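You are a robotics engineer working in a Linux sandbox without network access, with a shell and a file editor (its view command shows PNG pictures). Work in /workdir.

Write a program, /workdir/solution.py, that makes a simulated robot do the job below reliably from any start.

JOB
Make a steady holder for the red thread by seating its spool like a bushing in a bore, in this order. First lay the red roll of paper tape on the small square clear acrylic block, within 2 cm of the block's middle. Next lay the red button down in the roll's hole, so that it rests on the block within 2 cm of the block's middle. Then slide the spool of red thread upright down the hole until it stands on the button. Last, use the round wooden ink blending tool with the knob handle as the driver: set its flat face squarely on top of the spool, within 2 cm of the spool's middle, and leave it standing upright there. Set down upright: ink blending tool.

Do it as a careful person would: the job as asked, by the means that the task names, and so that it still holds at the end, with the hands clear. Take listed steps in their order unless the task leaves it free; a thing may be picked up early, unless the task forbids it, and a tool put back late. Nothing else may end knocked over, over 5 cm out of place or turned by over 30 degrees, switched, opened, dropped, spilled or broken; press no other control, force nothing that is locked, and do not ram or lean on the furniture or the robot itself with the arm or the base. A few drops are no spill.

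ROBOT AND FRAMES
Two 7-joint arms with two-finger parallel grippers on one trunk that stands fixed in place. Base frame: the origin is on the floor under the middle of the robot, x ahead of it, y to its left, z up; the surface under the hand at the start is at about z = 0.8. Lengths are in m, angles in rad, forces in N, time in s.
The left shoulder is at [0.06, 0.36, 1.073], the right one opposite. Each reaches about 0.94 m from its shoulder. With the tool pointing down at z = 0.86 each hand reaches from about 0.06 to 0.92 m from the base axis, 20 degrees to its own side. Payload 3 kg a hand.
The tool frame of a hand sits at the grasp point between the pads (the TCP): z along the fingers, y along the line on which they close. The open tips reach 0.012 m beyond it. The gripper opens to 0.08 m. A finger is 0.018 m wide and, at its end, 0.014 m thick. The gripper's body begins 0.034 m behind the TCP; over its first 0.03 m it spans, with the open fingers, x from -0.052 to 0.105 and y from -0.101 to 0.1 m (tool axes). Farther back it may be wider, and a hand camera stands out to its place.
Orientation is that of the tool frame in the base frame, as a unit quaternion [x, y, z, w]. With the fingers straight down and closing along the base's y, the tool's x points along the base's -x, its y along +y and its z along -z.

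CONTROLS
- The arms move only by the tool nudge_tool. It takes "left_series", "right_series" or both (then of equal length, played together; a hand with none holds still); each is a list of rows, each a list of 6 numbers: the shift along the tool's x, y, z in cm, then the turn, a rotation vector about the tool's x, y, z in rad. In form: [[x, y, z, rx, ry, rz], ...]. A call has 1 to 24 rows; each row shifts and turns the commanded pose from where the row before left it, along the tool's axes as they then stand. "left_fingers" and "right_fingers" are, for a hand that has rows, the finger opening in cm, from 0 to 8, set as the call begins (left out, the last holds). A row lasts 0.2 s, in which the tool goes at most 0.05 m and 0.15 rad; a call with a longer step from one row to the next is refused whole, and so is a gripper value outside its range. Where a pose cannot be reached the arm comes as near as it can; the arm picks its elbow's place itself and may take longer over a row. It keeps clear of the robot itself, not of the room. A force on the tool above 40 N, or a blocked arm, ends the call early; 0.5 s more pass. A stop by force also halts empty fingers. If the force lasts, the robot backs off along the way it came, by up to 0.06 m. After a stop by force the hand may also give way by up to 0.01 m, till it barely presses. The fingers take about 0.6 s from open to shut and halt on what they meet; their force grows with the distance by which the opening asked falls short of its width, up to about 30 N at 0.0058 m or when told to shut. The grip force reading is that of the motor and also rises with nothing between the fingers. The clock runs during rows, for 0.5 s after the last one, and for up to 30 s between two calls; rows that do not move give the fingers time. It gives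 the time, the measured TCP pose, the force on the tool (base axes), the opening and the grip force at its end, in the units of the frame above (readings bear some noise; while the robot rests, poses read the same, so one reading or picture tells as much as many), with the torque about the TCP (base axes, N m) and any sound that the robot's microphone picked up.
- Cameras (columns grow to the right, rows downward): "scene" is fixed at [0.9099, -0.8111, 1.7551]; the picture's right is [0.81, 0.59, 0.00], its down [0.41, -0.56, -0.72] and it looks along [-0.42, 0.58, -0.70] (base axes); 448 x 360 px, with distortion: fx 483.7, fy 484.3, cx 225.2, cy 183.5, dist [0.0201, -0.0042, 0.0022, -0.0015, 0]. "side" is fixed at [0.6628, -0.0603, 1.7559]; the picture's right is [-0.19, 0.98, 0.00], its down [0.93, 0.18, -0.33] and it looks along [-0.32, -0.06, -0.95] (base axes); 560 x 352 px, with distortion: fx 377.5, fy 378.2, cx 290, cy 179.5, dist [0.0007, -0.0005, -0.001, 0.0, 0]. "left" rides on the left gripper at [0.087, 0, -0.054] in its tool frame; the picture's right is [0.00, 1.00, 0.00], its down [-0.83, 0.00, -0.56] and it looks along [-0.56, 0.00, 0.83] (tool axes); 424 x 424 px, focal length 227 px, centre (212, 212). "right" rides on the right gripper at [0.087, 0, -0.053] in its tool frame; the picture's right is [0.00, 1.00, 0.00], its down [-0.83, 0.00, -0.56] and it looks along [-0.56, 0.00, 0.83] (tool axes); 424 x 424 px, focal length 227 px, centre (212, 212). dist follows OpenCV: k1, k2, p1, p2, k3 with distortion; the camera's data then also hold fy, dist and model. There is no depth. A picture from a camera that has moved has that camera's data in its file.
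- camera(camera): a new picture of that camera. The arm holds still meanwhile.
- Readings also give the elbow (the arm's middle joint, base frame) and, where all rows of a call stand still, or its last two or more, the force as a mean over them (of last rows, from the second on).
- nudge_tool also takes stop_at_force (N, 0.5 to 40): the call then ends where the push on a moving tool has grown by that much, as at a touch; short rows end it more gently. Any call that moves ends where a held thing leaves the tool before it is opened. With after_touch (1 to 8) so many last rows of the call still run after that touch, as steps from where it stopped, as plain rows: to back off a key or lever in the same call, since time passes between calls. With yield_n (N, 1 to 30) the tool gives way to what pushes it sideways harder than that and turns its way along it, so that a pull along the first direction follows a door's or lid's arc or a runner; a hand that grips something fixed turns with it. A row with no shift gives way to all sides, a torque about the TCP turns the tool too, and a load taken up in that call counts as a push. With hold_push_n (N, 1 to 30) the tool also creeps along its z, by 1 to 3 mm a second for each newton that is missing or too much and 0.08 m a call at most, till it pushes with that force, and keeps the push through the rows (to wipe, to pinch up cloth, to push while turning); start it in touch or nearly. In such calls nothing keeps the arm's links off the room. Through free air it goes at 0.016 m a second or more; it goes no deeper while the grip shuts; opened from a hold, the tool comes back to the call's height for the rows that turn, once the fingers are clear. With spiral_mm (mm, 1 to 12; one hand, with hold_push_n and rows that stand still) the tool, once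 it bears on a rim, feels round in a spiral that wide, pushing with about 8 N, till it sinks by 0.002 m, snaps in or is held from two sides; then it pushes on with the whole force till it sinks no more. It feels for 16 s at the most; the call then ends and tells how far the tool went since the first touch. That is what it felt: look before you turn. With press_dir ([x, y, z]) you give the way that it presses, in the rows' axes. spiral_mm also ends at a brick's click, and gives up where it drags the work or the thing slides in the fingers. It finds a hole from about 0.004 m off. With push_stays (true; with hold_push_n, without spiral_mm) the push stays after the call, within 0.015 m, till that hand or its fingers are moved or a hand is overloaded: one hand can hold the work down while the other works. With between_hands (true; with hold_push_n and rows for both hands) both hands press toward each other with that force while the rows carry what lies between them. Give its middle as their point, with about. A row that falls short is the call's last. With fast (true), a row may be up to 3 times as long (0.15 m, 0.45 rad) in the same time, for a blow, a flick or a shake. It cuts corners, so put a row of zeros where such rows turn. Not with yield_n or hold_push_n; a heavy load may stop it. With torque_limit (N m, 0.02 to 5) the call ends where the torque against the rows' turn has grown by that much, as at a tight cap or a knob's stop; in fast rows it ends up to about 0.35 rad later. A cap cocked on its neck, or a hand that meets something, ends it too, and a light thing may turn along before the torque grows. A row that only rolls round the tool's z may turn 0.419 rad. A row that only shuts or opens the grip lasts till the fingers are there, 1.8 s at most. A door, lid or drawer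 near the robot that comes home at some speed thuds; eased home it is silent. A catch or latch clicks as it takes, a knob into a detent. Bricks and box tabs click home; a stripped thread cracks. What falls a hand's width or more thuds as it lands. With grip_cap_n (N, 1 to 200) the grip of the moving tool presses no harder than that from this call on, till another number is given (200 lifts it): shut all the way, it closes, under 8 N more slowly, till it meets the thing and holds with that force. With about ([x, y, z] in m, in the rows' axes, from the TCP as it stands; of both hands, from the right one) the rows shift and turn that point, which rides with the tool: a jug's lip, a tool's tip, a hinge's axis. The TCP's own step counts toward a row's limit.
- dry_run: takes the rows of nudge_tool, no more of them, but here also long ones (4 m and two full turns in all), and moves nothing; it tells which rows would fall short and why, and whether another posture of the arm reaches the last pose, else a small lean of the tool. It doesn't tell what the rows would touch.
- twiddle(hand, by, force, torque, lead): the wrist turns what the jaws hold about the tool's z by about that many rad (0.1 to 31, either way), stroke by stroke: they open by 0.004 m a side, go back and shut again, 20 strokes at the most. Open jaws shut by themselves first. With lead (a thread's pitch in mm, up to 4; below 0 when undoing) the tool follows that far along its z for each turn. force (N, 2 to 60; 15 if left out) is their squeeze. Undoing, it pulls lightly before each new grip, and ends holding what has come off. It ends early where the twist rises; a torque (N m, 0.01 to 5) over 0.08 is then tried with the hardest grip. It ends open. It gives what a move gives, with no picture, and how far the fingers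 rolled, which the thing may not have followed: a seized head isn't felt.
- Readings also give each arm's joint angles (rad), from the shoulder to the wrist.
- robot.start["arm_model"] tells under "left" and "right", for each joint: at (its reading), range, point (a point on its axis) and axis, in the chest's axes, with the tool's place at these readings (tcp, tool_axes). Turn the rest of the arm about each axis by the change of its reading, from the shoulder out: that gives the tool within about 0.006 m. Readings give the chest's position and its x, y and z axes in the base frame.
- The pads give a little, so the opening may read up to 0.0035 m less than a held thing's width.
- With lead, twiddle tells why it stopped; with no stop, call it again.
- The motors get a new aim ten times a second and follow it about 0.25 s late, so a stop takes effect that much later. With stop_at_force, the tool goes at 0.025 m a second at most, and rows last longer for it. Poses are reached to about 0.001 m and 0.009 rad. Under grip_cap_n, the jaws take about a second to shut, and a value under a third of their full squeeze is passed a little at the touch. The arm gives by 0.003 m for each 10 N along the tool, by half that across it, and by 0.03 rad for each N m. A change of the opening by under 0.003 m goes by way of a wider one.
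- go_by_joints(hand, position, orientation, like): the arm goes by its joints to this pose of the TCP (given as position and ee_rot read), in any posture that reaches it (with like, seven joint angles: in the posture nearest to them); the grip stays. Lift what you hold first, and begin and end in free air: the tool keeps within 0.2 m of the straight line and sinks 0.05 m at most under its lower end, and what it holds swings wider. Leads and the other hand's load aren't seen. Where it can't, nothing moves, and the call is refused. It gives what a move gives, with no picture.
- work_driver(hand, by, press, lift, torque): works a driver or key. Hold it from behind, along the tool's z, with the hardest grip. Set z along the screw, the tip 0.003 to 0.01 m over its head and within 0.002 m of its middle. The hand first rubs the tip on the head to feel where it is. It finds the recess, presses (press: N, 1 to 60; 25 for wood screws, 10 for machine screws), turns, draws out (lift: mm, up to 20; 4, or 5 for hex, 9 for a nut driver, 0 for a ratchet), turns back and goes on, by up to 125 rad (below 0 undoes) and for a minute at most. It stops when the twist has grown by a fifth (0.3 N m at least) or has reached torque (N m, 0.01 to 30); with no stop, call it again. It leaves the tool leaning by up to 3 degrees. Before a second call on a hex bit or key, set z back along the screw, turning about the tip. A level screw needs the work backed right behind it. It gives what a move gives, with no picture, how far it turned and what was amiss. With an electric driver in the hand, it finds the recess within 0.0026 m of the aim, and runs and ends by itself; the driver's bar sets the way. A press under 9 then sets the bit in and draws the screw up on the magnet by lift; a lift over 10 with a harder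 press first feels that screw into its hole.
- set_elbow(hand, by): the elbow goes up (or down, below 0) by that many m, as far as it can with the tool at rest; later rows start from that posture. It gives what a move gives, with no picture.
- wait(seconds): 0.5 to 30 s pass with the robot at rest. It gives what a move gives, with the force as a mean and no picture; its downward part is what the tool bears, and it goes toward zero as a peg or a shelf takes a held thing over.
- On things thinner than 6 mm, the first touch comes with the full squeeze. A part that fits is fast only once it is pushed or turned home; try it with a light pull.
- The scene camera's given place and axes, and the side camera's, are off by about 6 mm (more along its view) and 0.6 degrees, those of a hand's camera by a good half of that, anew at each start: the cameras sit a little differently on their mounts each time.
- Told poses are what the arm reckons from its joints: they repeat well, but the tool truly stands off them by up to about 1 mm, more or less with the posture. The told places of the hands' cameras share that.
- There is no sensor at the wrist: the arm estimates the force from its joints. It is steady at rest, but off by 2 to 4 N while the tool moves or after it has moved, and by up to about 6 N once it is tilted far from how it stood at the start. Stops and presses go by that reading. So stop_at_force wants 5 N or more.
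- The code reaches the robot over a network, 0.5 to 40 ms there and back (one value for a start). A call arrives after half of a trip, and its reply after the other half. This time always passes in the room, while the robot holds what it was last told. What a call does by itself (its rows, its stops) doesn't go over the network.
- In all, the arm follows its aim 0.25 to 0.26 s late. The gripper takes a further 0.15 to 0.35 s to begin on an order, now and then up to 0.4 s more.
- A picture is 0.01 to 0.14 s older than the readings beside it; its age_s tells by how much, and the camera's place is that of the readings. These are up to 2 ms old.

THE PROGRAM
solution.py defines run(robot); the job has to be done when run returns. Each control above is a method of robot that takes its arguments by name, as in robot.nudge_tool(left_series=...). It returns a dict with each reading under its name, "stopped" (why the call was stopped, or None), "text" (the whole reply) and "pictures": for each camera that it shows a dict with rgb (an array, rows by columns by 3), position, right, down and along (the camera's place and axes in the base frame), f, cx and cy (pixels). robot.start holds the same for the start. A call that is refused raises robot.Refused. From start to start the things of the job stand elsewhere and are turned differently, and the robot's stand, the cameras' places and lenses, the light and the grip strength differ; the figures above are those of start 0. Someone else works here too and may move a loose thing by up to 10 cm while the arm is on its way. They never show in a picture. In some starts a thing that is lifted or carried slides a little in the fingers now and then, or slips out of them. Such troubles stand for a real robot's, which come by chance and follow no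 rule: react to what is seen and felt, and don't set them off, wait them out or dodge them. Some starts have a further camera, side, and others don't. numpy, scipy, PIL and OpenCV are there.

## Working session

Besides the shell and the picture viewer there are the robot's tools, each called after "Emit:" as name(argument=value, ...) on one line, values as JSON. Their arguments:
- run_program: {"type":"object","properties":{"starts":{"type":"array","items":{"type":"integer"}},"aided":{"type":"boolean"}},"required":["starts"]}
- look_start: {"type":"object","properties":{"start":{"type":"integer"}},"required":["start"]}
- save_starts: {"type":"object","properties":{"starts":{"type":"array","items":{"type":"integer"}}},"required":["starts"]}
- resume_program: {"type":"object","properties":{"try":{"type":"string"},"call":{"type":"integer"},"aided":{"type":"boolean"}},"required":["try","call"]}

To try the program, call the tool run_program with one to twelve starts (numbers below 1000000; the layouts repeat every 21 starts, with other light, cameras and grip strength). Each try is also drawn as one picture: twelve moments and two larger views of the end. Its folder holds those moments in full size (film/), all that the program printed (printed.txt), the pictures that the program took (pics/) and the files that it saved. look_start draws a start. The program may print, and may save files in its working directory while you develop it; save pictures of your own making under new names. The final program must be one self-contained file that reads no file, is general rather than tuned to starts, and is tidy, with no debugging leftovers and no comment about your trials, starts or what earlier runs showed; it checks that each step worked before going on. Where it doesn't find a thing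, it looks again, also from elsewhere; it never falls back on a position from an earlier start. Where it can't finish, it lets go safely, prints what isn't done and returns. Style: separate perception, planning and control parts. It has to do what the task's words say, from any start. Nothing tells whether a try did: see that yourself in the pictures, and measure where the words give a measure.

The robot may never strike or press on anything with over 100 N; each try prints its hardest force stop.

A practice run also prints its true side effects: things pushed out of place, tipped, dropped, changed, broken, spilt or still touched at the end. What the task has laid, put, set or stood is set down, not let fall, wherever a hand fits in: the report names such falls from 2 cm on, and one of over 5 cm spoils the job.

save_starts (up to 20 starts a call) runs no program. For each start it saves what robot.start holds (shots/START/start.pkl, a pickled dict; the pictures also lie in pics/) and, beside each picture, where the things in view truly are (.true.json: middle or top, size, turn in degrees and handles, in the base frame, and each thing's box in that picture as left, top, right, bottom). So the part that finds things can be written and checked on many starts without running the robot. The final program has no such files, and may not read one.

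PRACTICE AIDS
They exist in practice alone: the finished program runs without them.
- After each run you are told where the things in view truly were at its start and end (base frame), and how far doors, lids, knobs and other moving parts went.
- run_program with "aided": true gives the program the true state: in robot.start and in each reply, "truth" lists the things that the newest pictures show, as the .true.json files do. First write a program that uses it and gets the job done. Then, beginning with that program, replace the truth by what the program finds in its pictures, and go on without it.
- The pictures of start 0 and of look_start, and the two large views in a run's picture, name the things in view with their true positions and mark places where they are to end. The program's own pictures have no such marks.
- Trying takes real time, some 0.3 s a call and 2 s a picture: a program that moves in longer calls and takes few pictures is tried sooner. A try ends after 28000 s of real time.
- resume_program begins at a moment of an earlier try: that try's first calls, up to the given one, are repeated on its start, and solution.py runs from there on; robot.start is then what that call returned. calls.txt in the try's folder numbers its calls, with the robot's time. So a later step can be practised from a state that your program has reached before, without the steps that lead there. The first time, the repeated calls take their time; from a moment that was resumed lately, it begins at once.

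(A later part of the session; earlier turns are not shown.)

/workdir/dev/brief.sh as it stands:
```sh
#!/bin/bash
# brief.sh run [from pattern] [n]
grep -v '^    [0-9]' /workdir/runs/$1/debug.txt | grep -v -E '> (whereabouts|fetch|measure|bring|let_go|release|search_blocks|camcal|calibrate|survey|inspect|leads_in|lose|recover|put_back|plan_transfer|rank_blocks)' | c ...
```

```bash
cd /workdir && dev/brief.sh 030_start5 check_roll 70; grep -n "40 N\|above" runs/030_start5/debug.txt | cut -c1-260
```

```text
  > check_roll None 
  > triangulate red button[492.8, -133.4, 800.4]s0.97 
      TRUE btn [ 0.429 -0.158  0.802] 0
  > grasp False 
  > triangulate None 
  > triangulate None 
  > triangulate None 
  > rank [red button[429.2, -158.1, 800.0]s0.86, red button[625.1, -45.4, 800.0]s0.52, red button[632.9, -62.5, 800.0]s0.52, red button[619.5, -69.3, 800.0]s0.51] 
  > triangulate red button[429.4, -158.2, 800.2]s0.98 
  > grasp True 
  !! aim_at the red button slipped out of the fingers
  !! lay_button the red button slipped out of the fingers
Trying again: the red button slipped out of the fingers
      TRUE btn [ 0.43  -0.156  0.802] 0
  > rank [red button[429.9, -155.9, 800.0]s0.86, red button[615.7, -71.0, 814.0]s0.54, red button[594.3, -72.4, 829.0]s0.54, red button[628.6, -45.4, 800.0]s0.53, red but
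  > triangulate red button[429.9, -156.3, 800.0]s0.97 
  > grasp True 
      TRUE btn [ 0.428 -0.156  0.802] 0
  > aim_at tape roll[614.1, -58.8, 813.3]s0.89 
  > lay_button None 
  > button_in_hole False 
  !! check_button the button does not lie flat in the roll's hole
Trying again: the button does not lie flat in the roll's hole
  > rank [] 
  > rank [red button[428.0, -156.3, 800.0]s0.82, red button[467.8, 374.4, 800.0]s0.69, red button[453.8, 363.2, 829.0]s0.68, red button[989.4, 406.3, 814.0]s0.66, red but
  > triangulate red button[428.0, -157.1, 800.6]s0.98 
  > grasp True 
      TRUE btn [ 0.586 -0.005  0.833] 1
  HAND red button true-believed (tool mm) [-0.5  0.5  0.1] tilt 1
  > aim_at tape roll[614.4, -58.8, 813.3]s0.85 
  > lay_button None 
      TRUE btn [ 0.615 -0.058  0.816] 0
  > button_in_hole True 
  > check_button None 
  > recognise thread spool[470.3, 375.1, 800.0]s0.97 
  > recognise thread spool[468.0, 375.4, 800.0]s0.94 
  > recognise thread spool[468.2, 377.3, 800.0]s0.98 
  > recognise thread spool[467.7, 376.7, 800.0]s0.94 
  > recognise thread spool[464.0, 375.8, 800.0]s0.97 
  > recognise thread spool[466.3, 374.1, 800.0]s0.97 
  > triangulate thread spool[467.3, 375.8, 799.1]s0.98 
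  > grasp True 
      TRUE spool [ 0.579 -0.107  0.855] 0
  HAND thread spool true-believed (tool mm) [-0.4 -0.2 -0.6] tilt 0
  > aim_at tape roll[614.6, -58.8, 813.3]s0.93 
  > set_down thread spool[615.6, -59.4, 828.3]s1.00 
  > seat_spool None 
      TRUE roll [ 0.614 -0.06   0.822] 0
      TRUE block [ 0.613 -0.058  0.809] 0
      TRUE spool [ 0.614 -0.06   0.85 ] 1
  > triangulate thread spool[614.6, -60.0, 827.4]s0.99 
  > fit_spool_in_roll [tape roll[614.5, -59.9, 813.3]s0.93, thread spool[614.1, -60.2, 827.8]ax[0.018, 0.015, 1.0]s0.99] 
  > check_spool None 
  > triangulate blending tool[441.1, -81.0, 800.7]s0.82 
  > grasp True 
      TRUE tool [ 0.58  -0.108  0.86 ] 1
  HAND blending tool true-believed (tool mm) [0.2 0.2 0.7] tilt 1
  > aim_at thread spool[614.7, -59.7, 827.8]ax[0.018, 0.015, 1.0]s0.90 
  > set_down blending tool[615.5, -59.5, 870.8]s1.00 
  > stand_tool None 
      TRUE block [ 0.613 -0.059  0.809] 0
      TRUE tool [ 0.615 -0.058  0.904] 1
  > triangulate blending tool[615.3, -58.6, 872.8]s0.98 
  > check_tool None 
  > run None 
steps done: 4
cpu 77
212:    121 grasp/set_opening r rows 1 t 239.4 p [0.4303, -0.1559, 0.8187] F [2.3, 2.8, 2.4] w 0.0178 stopped in row 1 (right hand): the force on the tool passed its limit at 40 N (the readings are from after the stop); the commanded pose is now the me
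```

```bash
cd /workdir && dev/brief.sh 030_start6 check_roll 100; grep -h "HAND\|fit_spool\|TRUE spool.* 0.85 " runs/030_start[148]/debug.txt
```

```text
  > check_roll None 
  > triangulate red button[273.7, -264.0, 799.6]s0.97 
  > grasp True 
  !! aim_at the red button slipped out of the fingers
  !! lay_button the red button slipped out of the fingers
Trying again: the red button slipped out of the fingers
      TRUE btn [ 0.413 -0.217  0.802] 0
  > rank [red button[412.9, -216.4, 800.0]s0.86] 
  > triangulate red button[413.4, -216.0, 799.7]s0.94 
  > grasp True 
      TRUE btn [ 0.576 -0.11   0.833] 1
  HAND red button true-believed (tool mm) [-0.6  0.2 -0.6] tilt 1
  > aim_at tape roll[613.1, -61.2, 813.0]s0.87 
  > lay_button None 
      TRUE btn [ 0.612 -0.062  0.816] 0
  > button_in_hole True 
  > check_button None 
  > recognise thread spool[365.5, 291.4, 800.0]s0.97 
  > recognise thread spool[365.4, 289.6, 800.0]s0.93 
  > recognise thread spool[363.4, 287.3, 800.0]s0.97 
  > recognise thread spool[360.4, 288.0, 800.0]s0.90 
  > recognise thread spool[359.1, 291.8, 800.0]s0.98 
  > recognise thread spool[360.2, 294.6, 800.0]s0.98 
  > triangulate thread spool[362.3, 290.9, 799.4]s0.97 
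  > grasp True 
      TRUE spool [ 0.584 -0.007  0.85 ] 0
  HAND thread spool true-believed (tool mm) [-1.3  0.1  2.7] tilt 0
  > aim_at tape roll[613.1, -61.3, 813.0]s0.87 
  > set_down thread spool[612.9, -60.9, 828.0]s1.00 
  > seat_spool None 
      TRUE block [ 0.613 -0.058  0.809] 0
      TRUE spool [ 0.615 -0.062  0.85 ] 11
  > triangulate thread spool[614.1, -61.3, 824.9]s0.86 
  > fit_spool_in_roll [tape roll[613.2, -60.5, 813.0]s0.87, thread spool[611.1, -59.6, 827.7]ax[0.174, -0.078, 0.982]s0.86] 
  !! check_spool the spool does not stand upright in the middle of the roll's hole
Trying again: the spool does not stand upright in the middle of the roll's hole
  > triangulate thread spool[611.5, -59.8, 828.5]ax[0.174, -0.078, 0.982]s0.98 
  > grasp True 
      TRUE roll [ 0.613 -0.06   0.822] 0
      TRUE spool [ 0.583 -0.011  0.856] 13
  HAND thread spool true-believed (tool mm) [-0.5  1.1 -1.9] tilt 13
  > aim_at tape roll[613.2, -60.2, 813.0]s0.88 
  > set_down thread spool[612.6, -60.3, 828.0]s1.00 
  > seat_spool None 
      TRUE roll [ 0.613 -0.058  0.822] 0
      TRUE block [ 0.613 -0.057  0.809] 0
      TRUE btn [ 0.614 -0.059  0.816] 0
      TRUE spool [ 0.616 -0.051  0.848] 28
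  > triangulate None 
  > triangulate thread spool[617.0, -47.8, 836.7]s0.83 
  !! inspect the thread spool is off its place
  !! check_spool the thread spool is off its place
Trying again: the thread spool is off its place
  > triangulate thread spool[616.5, -47.5, 837.2]s0.81 
  > grasp False 
      TRUE roll [ 0.616 -0.071  0.822] 0
      TRUE block [ 0.613 -0.058  0.809] 0
      TRUE btn [ 0.615 -0.071  0.816] 0
      TRUE spool [ 0.612 -0.01   0.825] 179
  > triangulate None 
  > triangulate None 
  > triangulate None 
  > rank [thread spool[611.2, -7.5, 800.0]s0.84] 
  > triangulate thread spool[612.3, -10.2, 803.6]s0.96 
  > grasp True 
      TRUE spool [ 0.586 -0.007  0.85 ] 179
  HAND thread spool true-believed (tool mm) [-0.7 -0.2 -0. ] tilt 179
      TRUE spool [ 0.586 -0.008  0.885] 179
  HAND thread spool true-believed (tool mm) [-0.2 -0.5 -0. ] tilt 179
      TRUE spool [ 0.586 -0.007  0.92 ] 179
  HAND thread spool true-believed (tool mm) [-0.8 -0.3  0.3] tilt 179
  !! aim_at the tape roll is no longer in its place
  !! seat_spool the tape roll is no longer in its place
Trying again: the tape roll is no longer in its place
  > set_down thread spool[611.4, -9.6, 803.6]s1.00 
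      TRUE spool [ 0.611 -0.009  0.825] 179
  > triangulate thread spool[611.3, -9.2, 803.3]s0.96 
  > grasp True 
      TRUE spool [ 0.585 -0.008  0.852] 179
  HAND thread spool true-believed (tool mm) [ 0.1 -0.7 -0.6] tilt 179
      TRUE spool [ 0.584 -0.008  0.887] 178
  HAND thread spool true-believed (tool mm) [ 0.1 -0.  -0.5] tilt 178
      TRUE spool [ 0.584 -0.008  0.922] 178
  HAND thread spool true-believed (tool mm) [-0.1 -0.1  0.1] tilt 178
  > aim_at tape roll[615.6, -70.1, 813.0]s0.78 
  > set_down thread spool[616.0, -70.4, 828.0]s1.00 
  > seat_spool None 
      TRUE roll [ 0.616 -0.07   0.822] 0
      TRUE block [ 0.614 -0.057  0.809] 0
      TRUE spool [ 0.616 -0.069  0.85 ] 178
  > triangulate thread spool[616.6, -69.4, 828.4]s0.97 
  > fit_spool_in_roll [tape roll[616.5, -69.2, 813.0]s0.78, thread spool[616.8, -69.8, 828.4]ax[-0.012, 0.024, 1.0]s0.97] 
  > check_spool None 
  > triangulate blending tool[388.8, 188.7, 800.9]s0.83 
  > grasp True 
      TRUE tool [ 0.587 -0.017  0.861] 0
  HAND blending tool true-believed (tool mm) [-0.8  0.5  1.2] tilt 0
  > aim_at thread spool[616.9, -70.4, 828.4]ax[-0.012, 0.024, 1.0]s0.83 
  > set_down blending tool[616.9, -69.3, 871.4]s1.00 
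  > stand_tool None 
  HAND tape roll true-believed (tool mm) [ 0.2 -0.  -0.3] tilt 0
  HAND red button true-believed (tool mm) [-0.1 -0.1 -0.1] tilt 0
  HAND thread spool true-believed (tool mm) [ 0.4  0.4 -1.4] tilt 0
      TRUE spool [ 0.714 -0.061  0.85 ] 1
  > fit_spool_in_roll [tape roll[714.1, -60.2, 813.3]s0.93, thread spool[713.5, -60.7, 827.1]ax[0.009, 0.002, 1.0]s0.99] 
  HAND blending tool true-believed (tool mm) [0.3 0.2 0.5] tilt 0
      TRUE spool [ 0.714 -0.061  0.85 ] 0
  HAND tape roll true-believed (tool mm) [-0.8  0.   0.3] tilt 0
  HAND red button true-believed (tool mm) [-0.4  0.4 -1. ] tilt 0
  HAND thread spool true-believed (tool mm) [-0.6  0.  -2.5] tilt 1
      TRUE spool [ 0.713 -0.06   0.85 ] 1
  > fit_spool_in_roll [tape roll[713.5, -59.8, 813.4]s0.93, thread spool[712.9, -59.6, 826.3]ax[0.012, -0.001, 1.0]s0.99] 
  HAND blending tool true-believed (tool mm) [-0.6  0.6  0.5] tilt 1
  HAND tape roll true-believed (tool mm) [-0.8 -0.5 -0.5] tilt 0
  HAND red button true-believed (tool mm) [-0.7  0.2 -0.6] tilt 0
  HAND thread spool true-believed (tool mm) [-1.1 -0.5 -1.4] tilt 1
      TRUE spool [ 0.615 -0.009  0.85 ] 1
  > fit_spool_in_roll [tape roll[615.5, -9.0, 813.2]s0.94, thread spool[614.8, -8.9, 827.2]ax[0.021, -0.006, 1.0]s0.99] 
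  HAND blending tool true-believed (tool mm) [-0.8 -0.2 -0.3] tilt 0
      TRUE spool [ 0.615 -0.009  0.85 ] 0
```

```bash
cd /workdir && sed -n 196,215p runs/030_start5/debug.txt | cut -c1-200; ls -la dev/*.py | awk '{print $5,$9}' | tr '\n' ' '; cat dev/base.py dev/ins.py
```

```text
  > leads_in [red button[429.9, -155.9, 800.0]s0.86, red button[594.3, -72.4, 829.0]s0.54, red button[628.6, -45.4, 800.0]s0.53, red button[636.8, -62.3, 800.0]s0.50] 
  > whereabouts red button[429.9, -155.9, 800.0]s0.86 
  > plan_transfer right pose[429.9, -155.9, 813.8]h1.29l0.00 pose[614.3, -58.8, 842.1]h2.07l0.00 
    111 fetch/measure r rows 20 t 225.4 p [0.4297, -0.1552, 0.8912] F [0.1, 2.2, 0.9] w 0.0797 
    112 pic 37
    113 fetch/measure r rows 15 t 228.9 p [0.4298, -0.1557, 0.891] F [0.0, 2.2, 1.0] w 0.0797 
    114 pic 38
  > triangulate red button[429.9, -156.3, 800.0]s0.97 
  > measure [red button[429.9, -156.3, 800.0]s0.97, [view, view]] 
  > plan_transfer right pose[429.9, -156.3, 813.8]h1.29l0.00 pose[614.3, -58.8, 842.1]h2.07l0.00 
    115 fetch/grasp r rows 15 t 232.8 p [0.4294, -0.1554, 0.8909] F [0.4, 1.4, 1.1] w 0.0365 
    116 fetch/grasp r rows 5 t 234.4 p [0.4301, -0.1553, 0.8269] F [0.1, 2.2, 1.1] w 0.0365 
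    117 grasp/settle r rows 4 t 235.7 p [0.4301, -0.1565, 0.8266] F [-0.2, 1.8, 0.9] w 0.0365 
    118 pic 39
    119 grasp/lower r rows 3 t 236.9 p [0.4297, -0.1565, 0.818] F [0.7, 1.7, 0.5] w 0.0365 
    120 grasp/lower r rows 5 t 238.4 p [0.4302, -0.1564, 0.8139] F [0.5, 1.2, 1.1] w 0.0365 
    121 grasp/set_opening r rows 1 t 239.4 p [0.4303, -0.1559, 0.8187] F [2.3, 2.8, 2.4] w 0.0178 stopped in row 1 (right hand): the force on the tool passed its limit at 40 N (the readings are from a
  > grasp True 
  > fetch [right, pose[614.3, -58.8, 842.1]h2.07l0.00] 
    122 lay_button/aim_at r rows 23 t 244.6 p [0.5859, -0.0053, 0.8503] F [-0.2, 0.9, 0.4] w 0.0178 
2706 dev/base.py 814 dev/cam.py 3203 dev/collect.py 555 dev/crop.py 662 dev/data.py 1297 dev/e1.py 514 dev/e10.py 1294 dev/e11.py 639 dev/e12.py 720 dev/e13.py 821 dev/e14.py 737 dev/e15.py 1702 dev/e16.py 1036 dev/e17.py 1459 dev/e18.py 2556 dev/e19.py 1488 dev/e2.py 1281 dev/e20.py 578 dev/e21.py 1646 dev/e3.py 1092 dev/e4.py 590 dev/e5.py 1356 dev/e6.py 680 dev/e7.py 567 dev/e8.py 1324 dev/e9.py 402 dev/ed.py 1294 dev/ins.py 2598 dev/lib.py 624 dev/mont.py 583 dev/sheet.py 502 dev/showlog.py 736 dev/t1.py 805 dev/t2.py 1290 dev/t3.py 3032 dev/t4.py 725 dev/t5.py 1106 dev/t6.py 1147 dev/t7.py 1777 dev/t8.py 853 dev/tile.py import numpy as np, pickle, json
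from scipy.spatial.transform import Rotation as Rot
def down(yaw=0.0, lean=0.0):
    return Rot.from_euler('z', yaw) * Rot.from_quat([0,1,0,0]) * Rot.from_euler('y', lean)
class W: last=None; log=[]; truth=None
class A:
    def __init__(s, robot, side):
        s.r=robot; s.side=side
        if W.last is None: W.last=robot.start; W.truth=robot.start.get('truth')
        s.sync()
    def sync(s): s.cp=s.p; s.cR=s.R
    @property
    def p(s): return np.array(W.last[s.side+'_position'])
    @property
    def R(s): return Rot.from_quat(W.last[s.side+'_ee_rot'])
    def go(s,p,R=None,f=None,step=0.04,astep=0.14,say=True,hold=0,**kw):
        R=s.cR if R is None else R; p=np.array(p,float); p0,R0=s.cp,s.cR
        rv=(R0.inv()*R).as_rotvec()
        n=int(max(1,np.ceil(np.linalg.norm(p-p0)/step),np.ceil(np.linalg.norm(rv)/astep)))
        rows=[list(map(float,np.r_[(R0*Rot.from_rotvec(rv*i/n)).inv().apply((p-p0)/n)*100,rv/n])) for i in range(n)]+[[0.]*6]*hold
        s.cp,s.cR=p,R
        for i in range(0,len(rows),24):
            a={s.side+'_series':rows[i:i+24]}
            if f is not None: a[s.side+'_fingers']=f
            W.last=s.r.nudge_tool(**a,**kw)
            if W.last['stopped']: s.sync(); break
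        if say: s.say('go',p,R)
        return W.last
    def settle(s,p,R=None,n=3,tol=0.0002):
        p=np.array(p,float)
        for i in range(n):
            e=p-s.p
            if np.linalg.norm(e)<tol: break
            s.go(s.cp+e,None,say=False); s.say('  settle',p,R)
    def say(s,tag,p=None,R=None):
        l=W.last
        print(tag,'t',l['time'],'p',s.p,'err',None if p is None else ((s.p-np.array(p))*1000).round(1),None if R is None else (R.inv()*s.R).as_rotvec().round(4),'F',l[s.side+'_contact_force'],'w',l[s.side+'_width'],l[s.side+'_finger_force'],'stop',(l['stopped'] or '')[:60],*[f'{k}={v}' for k,v in l.items() if not k.startswith(('left','right','chest','stop')) and k not in('text','time','stopped','truth','pictures','arm_model')])
    def grip(s,f,n=1,**kw):
        W.last=s.r.nudge_tool(**{s.side+'_series':[[0]*6]*n,s.side+'_fingers':f},**kw); s.say('grip')
    def pic(s,tag,cam=None,show=()):
        cam=cam or s.side
        r=s.r.camera(camera=cam); W.truth=r.get('truth')
        W.log.append((tag,cam,r['pictures'][cam],{k:v for k,v in W.last.items() if k not in('pictures',)},r.get('truth')))
        print('pic',tag,[(x['name'].split()[-1],x['centre'],x['tilt']) for x in (W.truth or []) if x['name'].split()[-1] in show])
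        return r['pictures'][cam]
def dump(name='log.pkl'): pickle.dump(W.log,open(name,'wb'))
def truth(name):
    return [np.array(x['centre']) for x in W.truth if x['name']==name]
class Ins:
    def __init__(s,H,b,hole,sign=1,axis='y'):
        s.H=H; s.b=np.array(b); s.hole=np.array(hole); s.R0=H.R
        u=s.R0.apply([sign,0,0] if axis=='y' else [0,sign,0]); u[2]=0; s.u=u/np.linalg.norm(u); s.v=np.cross([0,0,1],s.u); s.bias=np.zeros(3)
    def pose(s,x,h,a,t=0,c=0):
        Rn=Rot.from_rotvec(s.v*a+s.u*c)*s.R0
        return s.hole+s.u*x+s.v*t+[0,0,h]-Rn.apply(s.b),Rn
    def foot(s):
        f=s.H.p+s.H.R.apply(s.b)-s.hole; return np.array([f@s.u,f@s.v,f[2]])
    def F(s): return np.array([np.dot(W.last[s.H.side+'_contact_force'],a) for a in (s.u,s.v,[0,0,1])])
    def rep(s,tag):
        S=['spool','roll','block']
        print('##',tag,'s,t,h',(s.foot()*1000).round(1),'tilt',round(np.degrees((s.H.R*s.R0.inv()).as_rotvec()@s.v),1),'F',s.F().round(1),'T',np.round([np.dot(W.last[s.H.side+'_ft_torque'],a) for a in (s.u,s.v)],2),(W.last['stopped'] or '')[:50],[(x['name'].split()[-1],x['centre'],x['tilt']) for x in W.last['truth'] if x['name'].split()[-1] in S][:3])
    def step(s,F,a,x=0,c=0,gain=0.7,tag='',dmax=0.004):
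        f=s.foot(); s.bias[:2]+=gain*(np.array([x,0])-f[:2]); s.bias[2]-=np.clip((F-s.F()[2])/2000,-dmax,dmax)
        s.H.go(*s.pose(x+s.bias[0],s.bias[2],a,s.bias[1],c),step=0.0015,astep=0.025,say=False); s.rep(f'{tag} F{F} a{a}')
```

```bash
cd /workdir && for i in 16 17 18 19 20 21; do echo "--- e$i"; cat dev/e$i.py | cut -c1-230; done; for r in 019 020 021 022; do echo "--- $r"; grep -v "^go\|^  settle\|^grip" runs/${r}_start0/printed.txt | cut -c1-210 | head -32; done
```

```text
--- e16
def run(robot):
    R=A(robot,'right'); R0=down(0.3); S=['spool','roll']
    def touch(xy,z,tag):
        R.go([xy[0],xy[1],z+0.0126+0.004],R0,say=False,step=0.02); out=[]
        for d in (0.001,0.003,0.005):
            R.go([xy[0],xy[1],z+0.0126-d],R0,step=0.0015,say=False,hold=1); out.append((round(R.p[2],4),W.last['right_contact_force'][2]))
        print('##',tag,out); R.go([xy[0],xy[1],z+0.0126+0.006],R0,say=False,step=0.002)
    c=np.array([0.660,-0.060]); m=np.array([0.60,-0.10])
    touch(c,0.8715,'spool on rim')
    R.grip(4.5); R.go([*c,0.872],step=0.01,say=False); R.grip(0); R.go([*c,0.91],step=0.01,say=False)
    R.go([*m,0.91],say=False); R.go([*m,0.85],say=False); R.go([*m,0.840],step=0.002,stop_at_force=5); R.sync(); R.grip(4.5); R.go([*m,0.9],say=False); R.grip(0); R.pic('x',show=S)
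    sp=truth('thread spool')[0]
    touch(sp[:2],sp[2]+0.0215,'spool on mat')
    R.go([*m,0.9],say=False); m2=m+[0.0,0.035]; R.go([*m2,0.9],say=False); touch(m2,sp[2]-0.0215,'mat'); R.go([*m2,0.9],say=False)
    R.go([*c,0.9],say=False); R.pic('y',show=S); c=truth('red paper tape roll')[0][:2]
    touch(c+[0.008,0],0.829,'roll')
    R.pic('z',show=S)
    for hd in (14,32):
        Rh=down(np.radians(hd)); y=Rh.apply([0,1,0])[:2]
        for dep in (0.0015,0.004,0.009):
            c=truth('red paper tape roll')[0][:2]; q=c+y*0.015
            R.go([*q,0.85],Rh,f=1.7,say=False,hold=2); R.go([*q,0.829+0.0126-dep],Rh,step=0.003,say=False)
            R.grip(0,grip_cap_n=10); w1=W.last['right_width']; R.grip(0,grip_cap_n=200)
            print('## wall',hd,dep,R.p,w1,W.last['right_width']); R.pic('w',show=S); R.grip(1.7); R.go([*q,0.85],Rh,say=False); R.pic('u',show=S)
    dump()
--- e17
def yaws(): return [(x['name'].split()[-1],x['yaw']) for x in W.last['truth'] if x['name'].split()[-1] in ('roll','spool')]
def run(robot):
    R=A(robot,'right'); b=np.array([0,0,0.0296]); foot=R.p+R.R.apply(b); hole=np.array([foot[0]-0.001,foot[1],0.829])
    for k in (10,7,13,4,16,1):
        R.go(hole+[0,0,0.0296+0.006],down(0.3+np.radians(k)),say=False,step=0.005)
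        I=Ins(R,b,hole); I.R0=down(0.3+np.radians(k)); a=0.2
        R.go(*I.pose(0,0.006,a),step=0.005,astep=0.06,say=False)
        R.go(*I.pose(0.0,0.001,a),step=0.001,say=False); I.bias[2]=0.001
        for F,aa in ((6,a),(8,0.1),(8,0.03),(8,0),(16,0),(26,0),(30,0)):
            I.step(F,aa,tag=f'k{k}')
            if I.foot()[2]<-0.003: break
        print(yaws()); R.pic(f'k{k}')
        if I.foot()[2]<-0.003:
            for F in (10,15,20,20): I.step(F,0)
            R.pic('in'); break
        for F in (15,3,0): I.step(F,0,dmax=0.008)
        hole[:2]=(R.p+R.R.apply(b))[:2]
        R.go(R.cp+[0,0,0.006],say=False,step=0.002); I.rep('up')
    dump()
--- e18
def yaws(): return [(x['name'].split()[-1],x['centre'],x['yaw'],x['tilt']) for x in W.last['truth'] if x['name'].split()[-1] in ('roll','spool')]
def run(robot):
    R=A(robot,'right'); R0=down(0.3); S=['spool','roll']
    c=np.array([0.6600,-0.0597]); zt=0.8841; k=np.array([-0.2,0.0])
    for it in range(7):
        R.go([*c,zt+0.003],R0,f=0,say=False,hold=3); R.go(R.cp+np.r_[c,zt+0.002]-R.p,say=False); base=R.cp.copy(); base[2]=zt; out=[]
        ds=(0.001,0.003,0.006,0.010,0.014,0.018)
        for d in ds:
            R.go(base+np.r_[k*d,-d],R0,step=0.002,say=False); out.append((*((R.p[:2]-c)*1000).round(1).tolist(),round(float(R.p[2]-0.88)*1000,1),W.last['right_contact_force']))
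            if W.last['stopped']: break
        print('##',it,yaws()); print('\n'.join(map(str,out)))
        if R.p[2]<0.881: R.pic('in'); break
        R.go(base+[0,0,0.003],R0,step=0.003,say=False); R.pic('seat'); print('   after',yaws())
        c=np.array(truth('thread spool')[0][:2])*0.5+c*0.5 if np.abs(truth('thread spool')[0][:2]-c).max()>0.0007 else c
        R.grip(4,n=2); R.go([*c,0.875],R0,step=0.005,say=False); R.go(R.cp+np.r_[c,0.875]-R.p,say=False); R.grip(0,grip_cap_n=10,n=3)
        p=R.cp.copy(); R.go(p+[0,0,0.002],say=False); R.go(p+[0,0,0.002],down(0.3+np.radians(3)),say=False); R.go(p-[0,0,0.0005],say=False); print('   turned',(R.p[:2]-c).round(4),yaws())
        R.grip(4,n=2,grip_cap_n=200); R.go([*c,zt+0.004],R0,say=False)
    dump()
--- e19
def yaws(): return [(x['name'].split()[-1],x['centre'],x['yaw'],x['tilt']) for x in W.last['truth'] if x['name'].split()[-1] in ('roll','spool')]
def run(robot):
    R=A(robot,'right'); L=A(robot,'left'); D=lambda d:down(np.radians(d))
    L.go([0.45,0.5,1.1],down(),say=False)
    at=lambda c,z:np.array([c[0],c[1],z])
    sp=truth('thread spool')[0]; R.go(at(sp,0.93),D(136-180+90),f=4.5,say=False); R.go(R.cp,D(136),say=False); R.pic('s'); sp=truth('thread spool')[0]
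    R.go(at(sp,0.93),say=False); R.go(at(sp,0.848),step=0.02,say=False); R.grip(0); R.go(at(sp,0.9),say=False)
    y=np.array([np.cos(np.radians(104)),np.sin(np.radians(104)),0]); roll=np.array([0.353,-0.225,0.807])
    R.go(at(roll+0.06*y,0.9),D(104),say=False); R.pic('r'); roll=truth('red paper tape roll')[0]
    q=roll+y*0.0365
    R.go(at(q,0.9),say=False); R.go(at(q,0.8485),step=0.01,say=False); R.settle(at(q,0.848),n=1); R.grip(4.5,n=2); R.go(at(q,0.9),say=False); R.pic('set'); print(yaws())
    def squeeze(c,hd,op,tag):
        R.go(at(c,0.9),D(hd),f=op,say=False); R.go(at(c,0.818),step=0.02,say=False); R.go(R.cp+at(c,0.815)-R.p,say=False); R.go(R.cp+at(c,0.8133)-R.p,say=False); out=[]
        for cap in (4,6,8,10,12,15,18,21,24,27,200):
            W.last=robot.nudge_tool(right_series=[[0]*6]*4,right_fingers=0,grip_cap_n=cap); out.append((round(W.last['right_width']*1000,1),W.last['right_finger_force']))
        print('##',tag,R.p,yaws(),out); R.pic(tag); R.grip(op,n=2); R.go(at(c,0.9),say=False)
    squeeze(roll+y*0.014,14,8,'pair flat')
    sp=np.array([x['centre'] for x in W.last['truth'] if x['name']=='thread spool'][0]); roll=np.array([x['centre'] for x in W.last['truth'] if x['name']=='red paper tape roll'][0])
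    R.go(at(sp,0.9),D(104),f=4.5,say=False); R.go(at(sp,0.848),step=0.02,say=False); R.grip(0); R.go(at(sp+y*0.002,0.849),D(113),say=False); R.go(at(sp+y*0.002,0.848),say=False); R.grip(4.5,n=2); R.go(at(sp,0.9),say=False)
    squeeze(roll+y*0.014,14,8,'pair vertex')
    sp=np.array([x['centre'] for x in W.last['truth'] if x['name']=='thread spool'][0]); roll=np.array([x['centre'] for x in W.last['truth'] if x['name']=='red paper tape roll'][0])
    R.go(at(sp,0.9),D(104),f=4.5,say=False); R.go(at(sp,0.848),step=0.02,say=False); R.grip(0); R.go(at(sp+y*0.002,0.852),say=False); R.go(at(sp+y*0.05,0.852),say=False); R.go(at(sp+y*0.05,0.848),say=False); R.grip(4.5,n=2); R.go(
    squeeze(roll,14,5.5,'roll')
    squeeze(sp+y*0.05,14,4.5,'spool vertex')
    squeeze(sp+y*0.05,23,4.5,'spool flat')
    dump()
--- e20
def yaws(): return [(x['name'].split()[-1],x['centre'],x['yaw'],x['tilt']) for x in W.last['truth'] if x['name'].split()[-1] in ('roll',)]
def run(robot):
    R=A(robot,'right'); D=lambda d,l=0:down(np.radians(d),l)
    at=lambda c,z:np.array([c[0],c[1],z])
    roll=np.array([0.353,-0.225,0.807])
    R.go(at(roll,0.9),D(14),f=2,say=False); R.pic('r')
    for hd,sg,dep in ((14,1,0.002),(14,-1,0.002),(14+36,1,0.002),(14,1,0.0035),(32,1,0.001)):
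        roll=truth('red paper tape roll')[0]
        Rh=D(hd,0.62); y=Rh.apply([0,1,0]); low=Rh.apply([-0.0088,0,0.0126]); mid=low.copy()
        xh=Rh.apply([1,0,0]); xh[2]=0; xh/=np.linalg.norm(xh)
        q=at(roll,0.815-dep)+y*sg*0.0167-low+xh*dep*0.35
        R.go(q+[0,0,0.02],Rh,f=1.6,say=False); R.go(q+[0,0,0.005],step=0.01,say=False); R.go(R.cp+q+[0,0,0.003]-R.p,say=False); R.go(R.cp+q-R.p,say=False); out=[]
        for cap in (4,6,8,10,12,15,18,21,24,200):
            W.last=robot.nudge_tool(right_series=[[0]*6]*4,right_fingers=0,grip_cap_n=cap); out.append((round(W.last['right_width']*1000,1),W.last['right_finger_force']))
        print('##',hd,sg,dep,((R.p-q)*1000).round(1),yaws(),out); R.pic('w'); R.grip(1.6,n=2); R.go(q+[0,0,0.02],say=False); R.pic('u')
    R.grip(0,n=4); R.grip(0,grip_cap_n=4,n=3)
    dump()
--- e21
import numpy as np, json
from scipy.spatial.transform import Rotation as Rot
def down(yaw=0.0, lean=0.0):
    return Rot.from_euler('z', yaw) * Rot.from_quat([0,1,0,0]) * Rot.from_euler('y', lean)
def run(robot):
    st=robot.start
    print(st['text'][:1500])
    p=np.array(st['left_position']); R=Rot.from_quat(st['left_ee_rot'])
    r=robot.dry_run(left_series=[[*map(float,R.inv().apply(np.array([0.5,-0.209,0.9])-p)*100),0,0,0]]); print(r['text'])
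    r=robot.nudge_tool(left_series=[[*map(float,R.inv().apply(np.array([0.5,-0.209,0.9])-p)*100),0,0,0]]); print(r['text'])
--- 019
## k10 F6 a0.2 s,t,h [ 0.3 -0.8  2.7] tilt 11.3 F [-0.3 -1.4  4.5] T [0.12 0.08]  [('roll', [0.661, -0.058, 0.822], 2), ('block', [0.662, -0.058, 0.809], 2), ('spool', [0.656, -0.06, 0.852], 11)]
## k10 F8 a0.1 s,t,h [-0.3 -0.1  1.5] tilt 5.9 F [ 1.3 -2.5  6.7] T [0.22 0.1 ]  [('roll', [0.662, -0.058, 0.822], 1), ('block', [0.662, -0.058, 0.809], 1), ('spool', [0.658, -0.059, 0.851], 5)]
## k10 F8 a0.03 s,t,h [0.3 0.2 0.5] tilt 1.7 F [-0.9 -1.9  6.4] T [0.13 0.02]  [('roll', [0.661, -0.058, 0.822], 2), ('block', [0.662, -0.058, 0.809], 2), ('spool', [0.66, -0.059, 0.851], 1)]
## k10 F8 a0 s,t,h [-0.1  0.6  0.1] tilt -0.1 F [ 1.2 -0.4  8.2] T [ 0.05 -0.08]  [('roll', [0.662, -0.058, 0.822], 1), ('block', [0.662, -0.058, 0.809], 1), ('spool', [0.661, -0.059, 0.85], 1)]
## k10 F16 a0 s,t,h [-0.6  0.5 -0.1] tilt 0.0 F [ 0.   0.7 13.5] T [ 0.03 -0.1 ]  [('roll', [0.662, -0.058, 0.821], 1), ('block', [0.663, -0.058, 0.809], 1), ('spool', [0.661, -0.059, 0.85], 1)]
## k10 F26 a0 s,t,h [-1.5  0.3 -0.6] tilt 0.0 F [ 2.2  0.4 18.9] T [ 0.09 -0.17]  [('roll', [0.662, -0.058, 0.821], 1), ('block', [0.663, -0.058, 0.809], 1), ('spool', [0.662, -0.058, 0.85], 2)]
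## k10 F30 a0 s,t,h [-1.7  0.1 -0.7] tilt 0.2 F [-0.1  1.5 25.3] T [ 0.15 -0.16]  [('roll', [0.662, -0.058, 0.821], 1), ('block', [0.663, -0.058, 0.809], 1), ('spool', [0.662, -0.058, 0.85], 2)]
[('roll', -166.0), ('spool', 14.0)]
pic k10 []
##  F15 a0 s,t,h [-0.6  0.  -0.5] tilt 0.5 F [-5.3 -0.4 16.7] T [ 0.1 -0.1]  [('roll', [0.661, -0.058, 0.821], 2), ('block', [0.662, -0.058, 0.809], 1), ('spool', [0.66, -0.058, 0.85], 1)]
##  F3 a0 s,t,h [ 2.7 -0.2 -0.1] tilt 0.1 F [-3.3 -0.8  5.1] T [ 0.03 -0.13]  [('roll', [0.658, -0.059, 0.822], 2), ('block', [0.662, -0.058, 0.809], 2), ('spool', [0.658, -0.06, 0.85], 2)]
##  F0 a0 s,t,h [ 2.2 -0.3 -0.2] tilt -0.2 F [-1.4 -0.9  1.3] T [ 0.03 -0.09]  [('roll', [0.658, -0.059, 0.822], 1), ('block', [0.662, -0.058, 0.809], 1), ('spool', [0.658, -0.059, 0.85], 2)]
## up s,t,h [ 2.1 -0.2  6.6] tilt -0.1 F [-1.4 -1.3 -0.7] T [ 0.08 -0.12]  [('roll', [0.659, -0.059, 0.822], 0), ('block', [0.662, -0.058, 0.809], 0), ('spool', [0.658, -0.059, 0.857], 2)]
## k7 F6 a0.2 s,t,h [ 0.5 -0.6  2.4] tilt 11.1 F [ 0.1 -1.5  6.2] T [-0.01 -0.22]  [('roll', [0.659, -0.059, 0.822], 1), ('block', [0.662, -0.058, 0.809], 1), ('spool', [0.653, -0.061, 0.852], 9)]
## k7 F8 a0.1 s,t,h [0.1 0.4 1. ] tilt 5.6 F [-0.5 -1.3  4.5] T [ 0.08 -0.1 ]  [('roll', [0.659, -0.06, 0.822], 2), ('block', [0.662, -0.058, 0.809], 1), ('spool', [0.656, -0.06, 0.851], 4)]
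## k7 F8 a0.03 s,t,h [-0.2  0.3  0. ] tilt 1.7 F [ 1.2 -0.2  6.5] T [0.09 0.01]  [('roll', [0.66, -0.059, 0.821], 1), ('block', [0.662, -0.058, 0.809], 1), ('spool', [0.658, -0.06, 0.85], 0)]
## k7 F8 a0 s,t,h [-0.7  0.3 -0.2] tilt 0.0 F [ 1.  -1.1  8.8] T [ 0.07 -0.09]  [('roll', [0.66, -0.059, 0.821], 1), ('block', [0.662, -0.058, 0.809], 1), ('spool', [0.659, -0.059, 0.85], 2)]
## k7 F16 a0 s,t,h [-0.8  0.3 -0.4] tilt 0.1 F [ 0.7 -0.1 13.2] T [ 0.11 -0.09]  [('roll', [0.66, -0.059, 0.821], 1), ('block', [0.662, -0.058, 0.809], 1), ('spool', [0.659, -0.059, 0.85], 2)]
## k7 F26 a0 s,t,h [-0.8  0.2 -0.5] tilt 0.2 F [ 0.5 -0.2 19.9] T [ 0.14 -0.14]  [('roll', [0.66, -0.059, 0.821], 1), ('block', [0.662, -0.058, 0.809], 1), ('spool', [0.659, -0.059, 0.85], 2)]
## k7 F30 a0 s,t,h [-1.1  0.1 -0.7] tilt 0.4 F [-0.1 -0.6 24.5] T [ 0.14 -0.16]  [('roll', [0.66, -0.059, 0.821], 1), ('block', [0.662, -0.058, 0.809], 1), ('spool', [0.659, -0.059, 0.849], 2)]
[('roll', -166.0), ('spool', 12.0)]
pic k7 []
##  F15 a0 s,t,h [-0.9  0.1 -0.6] tilt 0.4 F [-2.4 -0.7 17.4] T [ 0.11 -0.09]  [('roll', [0.66, -0.059, 0.821], 2), ('block', [0.662, -0.058, 0.809], 1), ('spool', [0.658, -0.059, 0.85], 2)]
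##  F3 a0 s,t,h [ 2.4 -0.3 -0.3] tilt 0.1 F [-3.1 -0.8  5.8] T [ 0.04 -0.08]  [('roll', [0.657, -0.06, 0.822], 2), ('block', [0.661, -0.058, 0.809], 2), ('spool', [0.656, -0.06, 0.85], 2)]
##  F0 a0 s,t,h [ 1.5 -0.5  0. ] tilt -0.2 F [-1.1 -0.9  1.2] T [ 0.11 -0.06]  [('roll', [0.657, -0.059, 0.822], 1), ('block', [0.661, -0.058, 0.809], 0), ('spool', [0.656, -0.059, 0.85], 3)]
## up s,t,h [ 1.2 -0.5  5.4] tilt -0.1 F [-1.5 -0.9 -0.2] T [ 0.09 -0.14]  [('roll', [0.657, -0.059, 0.822], 0), ('block', [0.662, -0.058, 0.809], 0), ('spool', [0.656, -0.059, 0.856], 3)]
## k13 F6 a0.2 s,t,h [-0.1 -0.1  2.1] tilt 11.2 F [ 0.6 -2.2  5.8] T [ 0.31 -0.01]  [('roll', [0.659, -0.059, 0.822], 2), ('block', [0.662, -0.058, 0.809], 1), ('spool', [0.653, -0.062, 0.852], 9)]
## k13 F8 a0.1 s,t,h [0.5 0.  0.7] tilt 5.5 F [-0.1 -1.9  5.8] T [ 0.29 -0.11]  [('roll', [0.658, -0.06, 0.822], 2), ('block', [0.662, -0.058, 0.809], 2), ('spool', [0.654, -0.061, 0.851], 3)]
## k13 F8 a0.03 s,t,h [0.  0.1 0.1] tilt 1.6 F [ 1.4 -1.3  6.4] T [0.15 0.1 ]  [('roll', [0.658, -0.06, 0.821], 1), ('block', [0.662, -0.058, 0.809], 1), ('spool', [0.656, -0.06, 0.85], 1)]
## k13 F8 a0 s,t,h [-0.2  0.2 -0.3] tilt -0.2 F [ 0.3 -1.   6.9] T [ 0.14 -0.04]  [('roll', [0.659, -0.06, 0.821], 1), ('block', [0.662, -0.058, 0.809], 1), ('spool', [0.657, -0.06, 0.85], 3)]
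## k13 F16 a0 s,t,h [-0.6 -0.1 -0.5] tilt -0.1 F [ 1.   0.3 13.8] T [ 0.12 -0.07]  [('roll', [0.659, -0.059, 0.821], 1), ('block', [0.662, -0.058, 0.809], 1), ('spool', [0.657, -0.059, 0.85], 3)]
## k13 F26 a0 s,t,h [-1.  -0.2 -0.6] tilt 0.1 F [ 0.8  0.6 19.4] T [ 0.04 -0.07]  [('roll', [0.659, -0.059, 0.821], 1), ('block', [0.662, -0.058, 0.809], 1), ('spool', [0.657, -0.059, 0.85], 3)]
--- 020
## 0 [('roll', [0.659, -0.059, 0.821], -166.0, 0), ('spool', [0.659, -0.059, 0.849], 4.0, 1)]
(0.3, 0.2, 4.0, [1.0, 1.4, 2.5])
(0.2, 0.0, 3.6, [1.6, 1.4, 6.6])
(0.0, 0.2, 3.5, [1.5, -0.2, 9.5])
(0.1, 0.3, 3.3, [0.4, -0.6, 15.9])
(-0.1, 0.5, 3.2, [1.2, -1.3, 22.3])
(0.0, 0.8, 3.1, [-0.9, -2.3, 29.5])
pic seat []
   after [('roll', [0.659, -0.059, 0.822], -166.0, 0), ('spool', [0.659, -0.059, 0.85], 5.0, 0)]
   turned [0.0001 0.0008] [('roll', [0.659, -0.059, 0.822], -166.0, 0), ('spool', [0.659, -0.059, 0.85], 7.0, 0)]
## 1 [('roll', [0.66, -0.058, 0.821], -166.0, 1), ('spool', [0.66, -0.058, 0.849], 7.0, 1)]
(-0.3, 0.6, 4.0, [0.2, 2.8, 1.3])
(-0.1, 0.6, 3.9, [-0.6, 2.3, 4.9])
(-0.3, 0.8, 3.7, [-0.1, 1.3, 9.9])
(-0.7, 0.8, 3.3, [-0.8, 1.1, 16.1])
(-0.5, 1.1, 3.2, [-2.9, 0.1, 23.1])
(-0.7, 1.3, 3.1, [-2.6, -1.2, 28.2])
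pic seat []
   after [('roll', [0.66, -0.058, 0.822], -166.0, 0), ('spool', [0.66, -0.058, 0.85], 7.0, 0)]
   turned [-0.0005  0.001 ] [('roll', [0.66, -0.057, 0.822], -166.0, 0), ('spool', [0.66, -0.057, 0.85], 10.0, 0)]
## 2 [('roll', [0.66, -0.057, 0.821], -166.0, 1), ('spool', [0.66, -0.057, 0.849], 10.0, 1)]
(-0.5, 0.2, 4.1, [0.4, 0.6, 2.8])
(-0.5, 0.2, 4.0, [-0.2, 0.5, 5.6])
(-0.7, 0.2, 3.8, [-0.1, 1.2, 10.4])
(-0.8, 0.5, 3.5, [0.5, -0.4, 17.0])
(-0.7, 0.7, 3.5, [-1.0, -1.0, 22.5])
(-0.8, 1.0, 3.4, [-0.8, -2.2, 28.9])
pic seat []
   after [('roll', [0.66, -0.056, 0.822], -166.0, 0), ('spool', [0.66, -0.056, 0.85], 10.0, 0)]
   turned [-0.0006 -0.0006] [('roll', [0.661, -0.057, 0.822], -166.0, 0), ('spool', [0.66, -0.057, 0.85], 13.0, 1)]
## 3 [('roll', [0.661, -0.056, 0.821], -166.0, 1), ('spool', [0.66, -0.056, 0.849], 13.0, 1)]
(0.0, 0.0, 4.3, [0.8, 2.0, 2.0])
--- 021
pic s []
pic r []
pic set []
[('roll', [0.353, -0.225, 0.807], -166.0, 0), ('spool', [0.344, -0.189, 0.821], 5.0, 0)]
## pair flat [ 0.3497 -0.2114  0.8133] [('roll', [0.353, -0.225, 0.808], -166.0, 1), ('spool', [0.345, -0.193, 0.822], 5.0, 1)] [(67.5, 4.0), (67.3, 6.0), (67.3, 5.7), (67.0, 8.5), (67.0, 11.5), (67.0, 14.5), (
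pic pair flat []
## pair vertex [ 0.3488 -0.2119  0.8131] [('roll', [0.352, -0.225, 0.808], -166.0, 1), ('spool', [0.345, -0.192, 0.822], 17.0, 1)] [(67.5, 3.5), (67.5, 3.2), (67.3, 8.1), (67.3, 8.4), (67.0, 11.0), (67.0, 14.8)
pic pair vertex []
## roll [ 0.3528 -0.2244  0.8134] [('roll', [0.352, -0.225, 0.808], -166.0, 0), ('spool', [0.333, -0.143, 0.821], 18.0, 0)] [(40.0, 3.3), (40.0, 5.8), (40.0, 5.8), (39.8, 8.6), (39.8, 11.1), (39.8, 15.1), (39.8
pic roll []
## spool vertex [ 0.333  -0.1436  0.8131] [('roll', [0.352, -0.225, 0.807], -166.0, 0), ('spool', [0.333, -0.143, 0.822], 18.0, 0)] [(27.2, 4.8), (27.2, 5.7), (27.2, 5.2), (27.0, 8.3), (27.0, 11.2), (27.0, 15.2
pic spool vertex []
## spool flat [ 0.3323 -0.1434  0.813 ] [('roll', [0.352, -0.225, 0.807], -166.0, 0), ('spool', [0.333, -0.143, 0.822], 18.0, 0)] [(27.2, 5.3), (27.2, 5.4), (27.2, 5.0), (27.0, 8.3), (27.0, 11.4), (27.0, 15.0),
pic spool flat []
--- 022
pic r []
## 14 1 0.002 [1.  0.3 0. ] [('roll', [0.353, -0.225, 0.808], -166.0, 0)] [(6.3, 5.3), (6.3, 5.3), (6.3, 4.8), (6.0, 10.1), (6.0, 10.1), (5.7, 14.6), (5.5, 17.2), (5.5, 17.6), (5.5, 30.5), (5.5, 30.3)]
pic w []
pic u []
## 14 -1 0.002 [-0.8  0.3  0.3] [('roll', [0.353, -0.225, 0.808], -166.0, 0)] [(6.3, 4.6), (6.3, 4.5), (6.0, 8.2), (6.0, 8.3), (5.7, 11.4), (5.7, 14.7), (5.5, 18.0), (5.5, 17.5), (5.5, 30.1), (5.5, 29.5)]
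pic w []
pic u []
## 50 1 0.002 [-0.2 -0.1  0.5] [('roll', [0.353, -0.225, 0.808], -166.0, 0)] [(6.3, 5.2), (6.3, 5.3), (6.0, 8.1), (6.0, 8.6), (5.7, 11.8), (5.7, 14.6), (5.5, 17.8), (5.5, 17.4), (5.5, 29.4), (5.5, 29.8)]
pic w []
pic u []
## 14 1 0.0035 [0.2 0.1 0.4] [('roll', [0.352, -0.225, 0.808], -168.0, 0)] [(6.5, 2.5), (6.0, 6.5), (6.0, 6.2), (6.0, 9.0), (6.0, 11.6), (5.7, 15.0), (5.7, 18.0), (5.7, 17.7), (5.5, 29.7), (5.5, 30.3)]
pic w []
pic u []
## 32 1 0.001 [-0.4 -0.2  0.9] [('roll', [0.352, -0.227, 0.808], -172.0, 0)] [(0.0, 3.2), (0.0, 3.2), (0.0, 3.0), (0.0, 2.8), (0.0, 2.8), (0.0, 2.8), (0.0, 2.8), (0.0, 3.0), (0.0, 2.6), (0.0, 3.1)]
pic w []
pic u []
```

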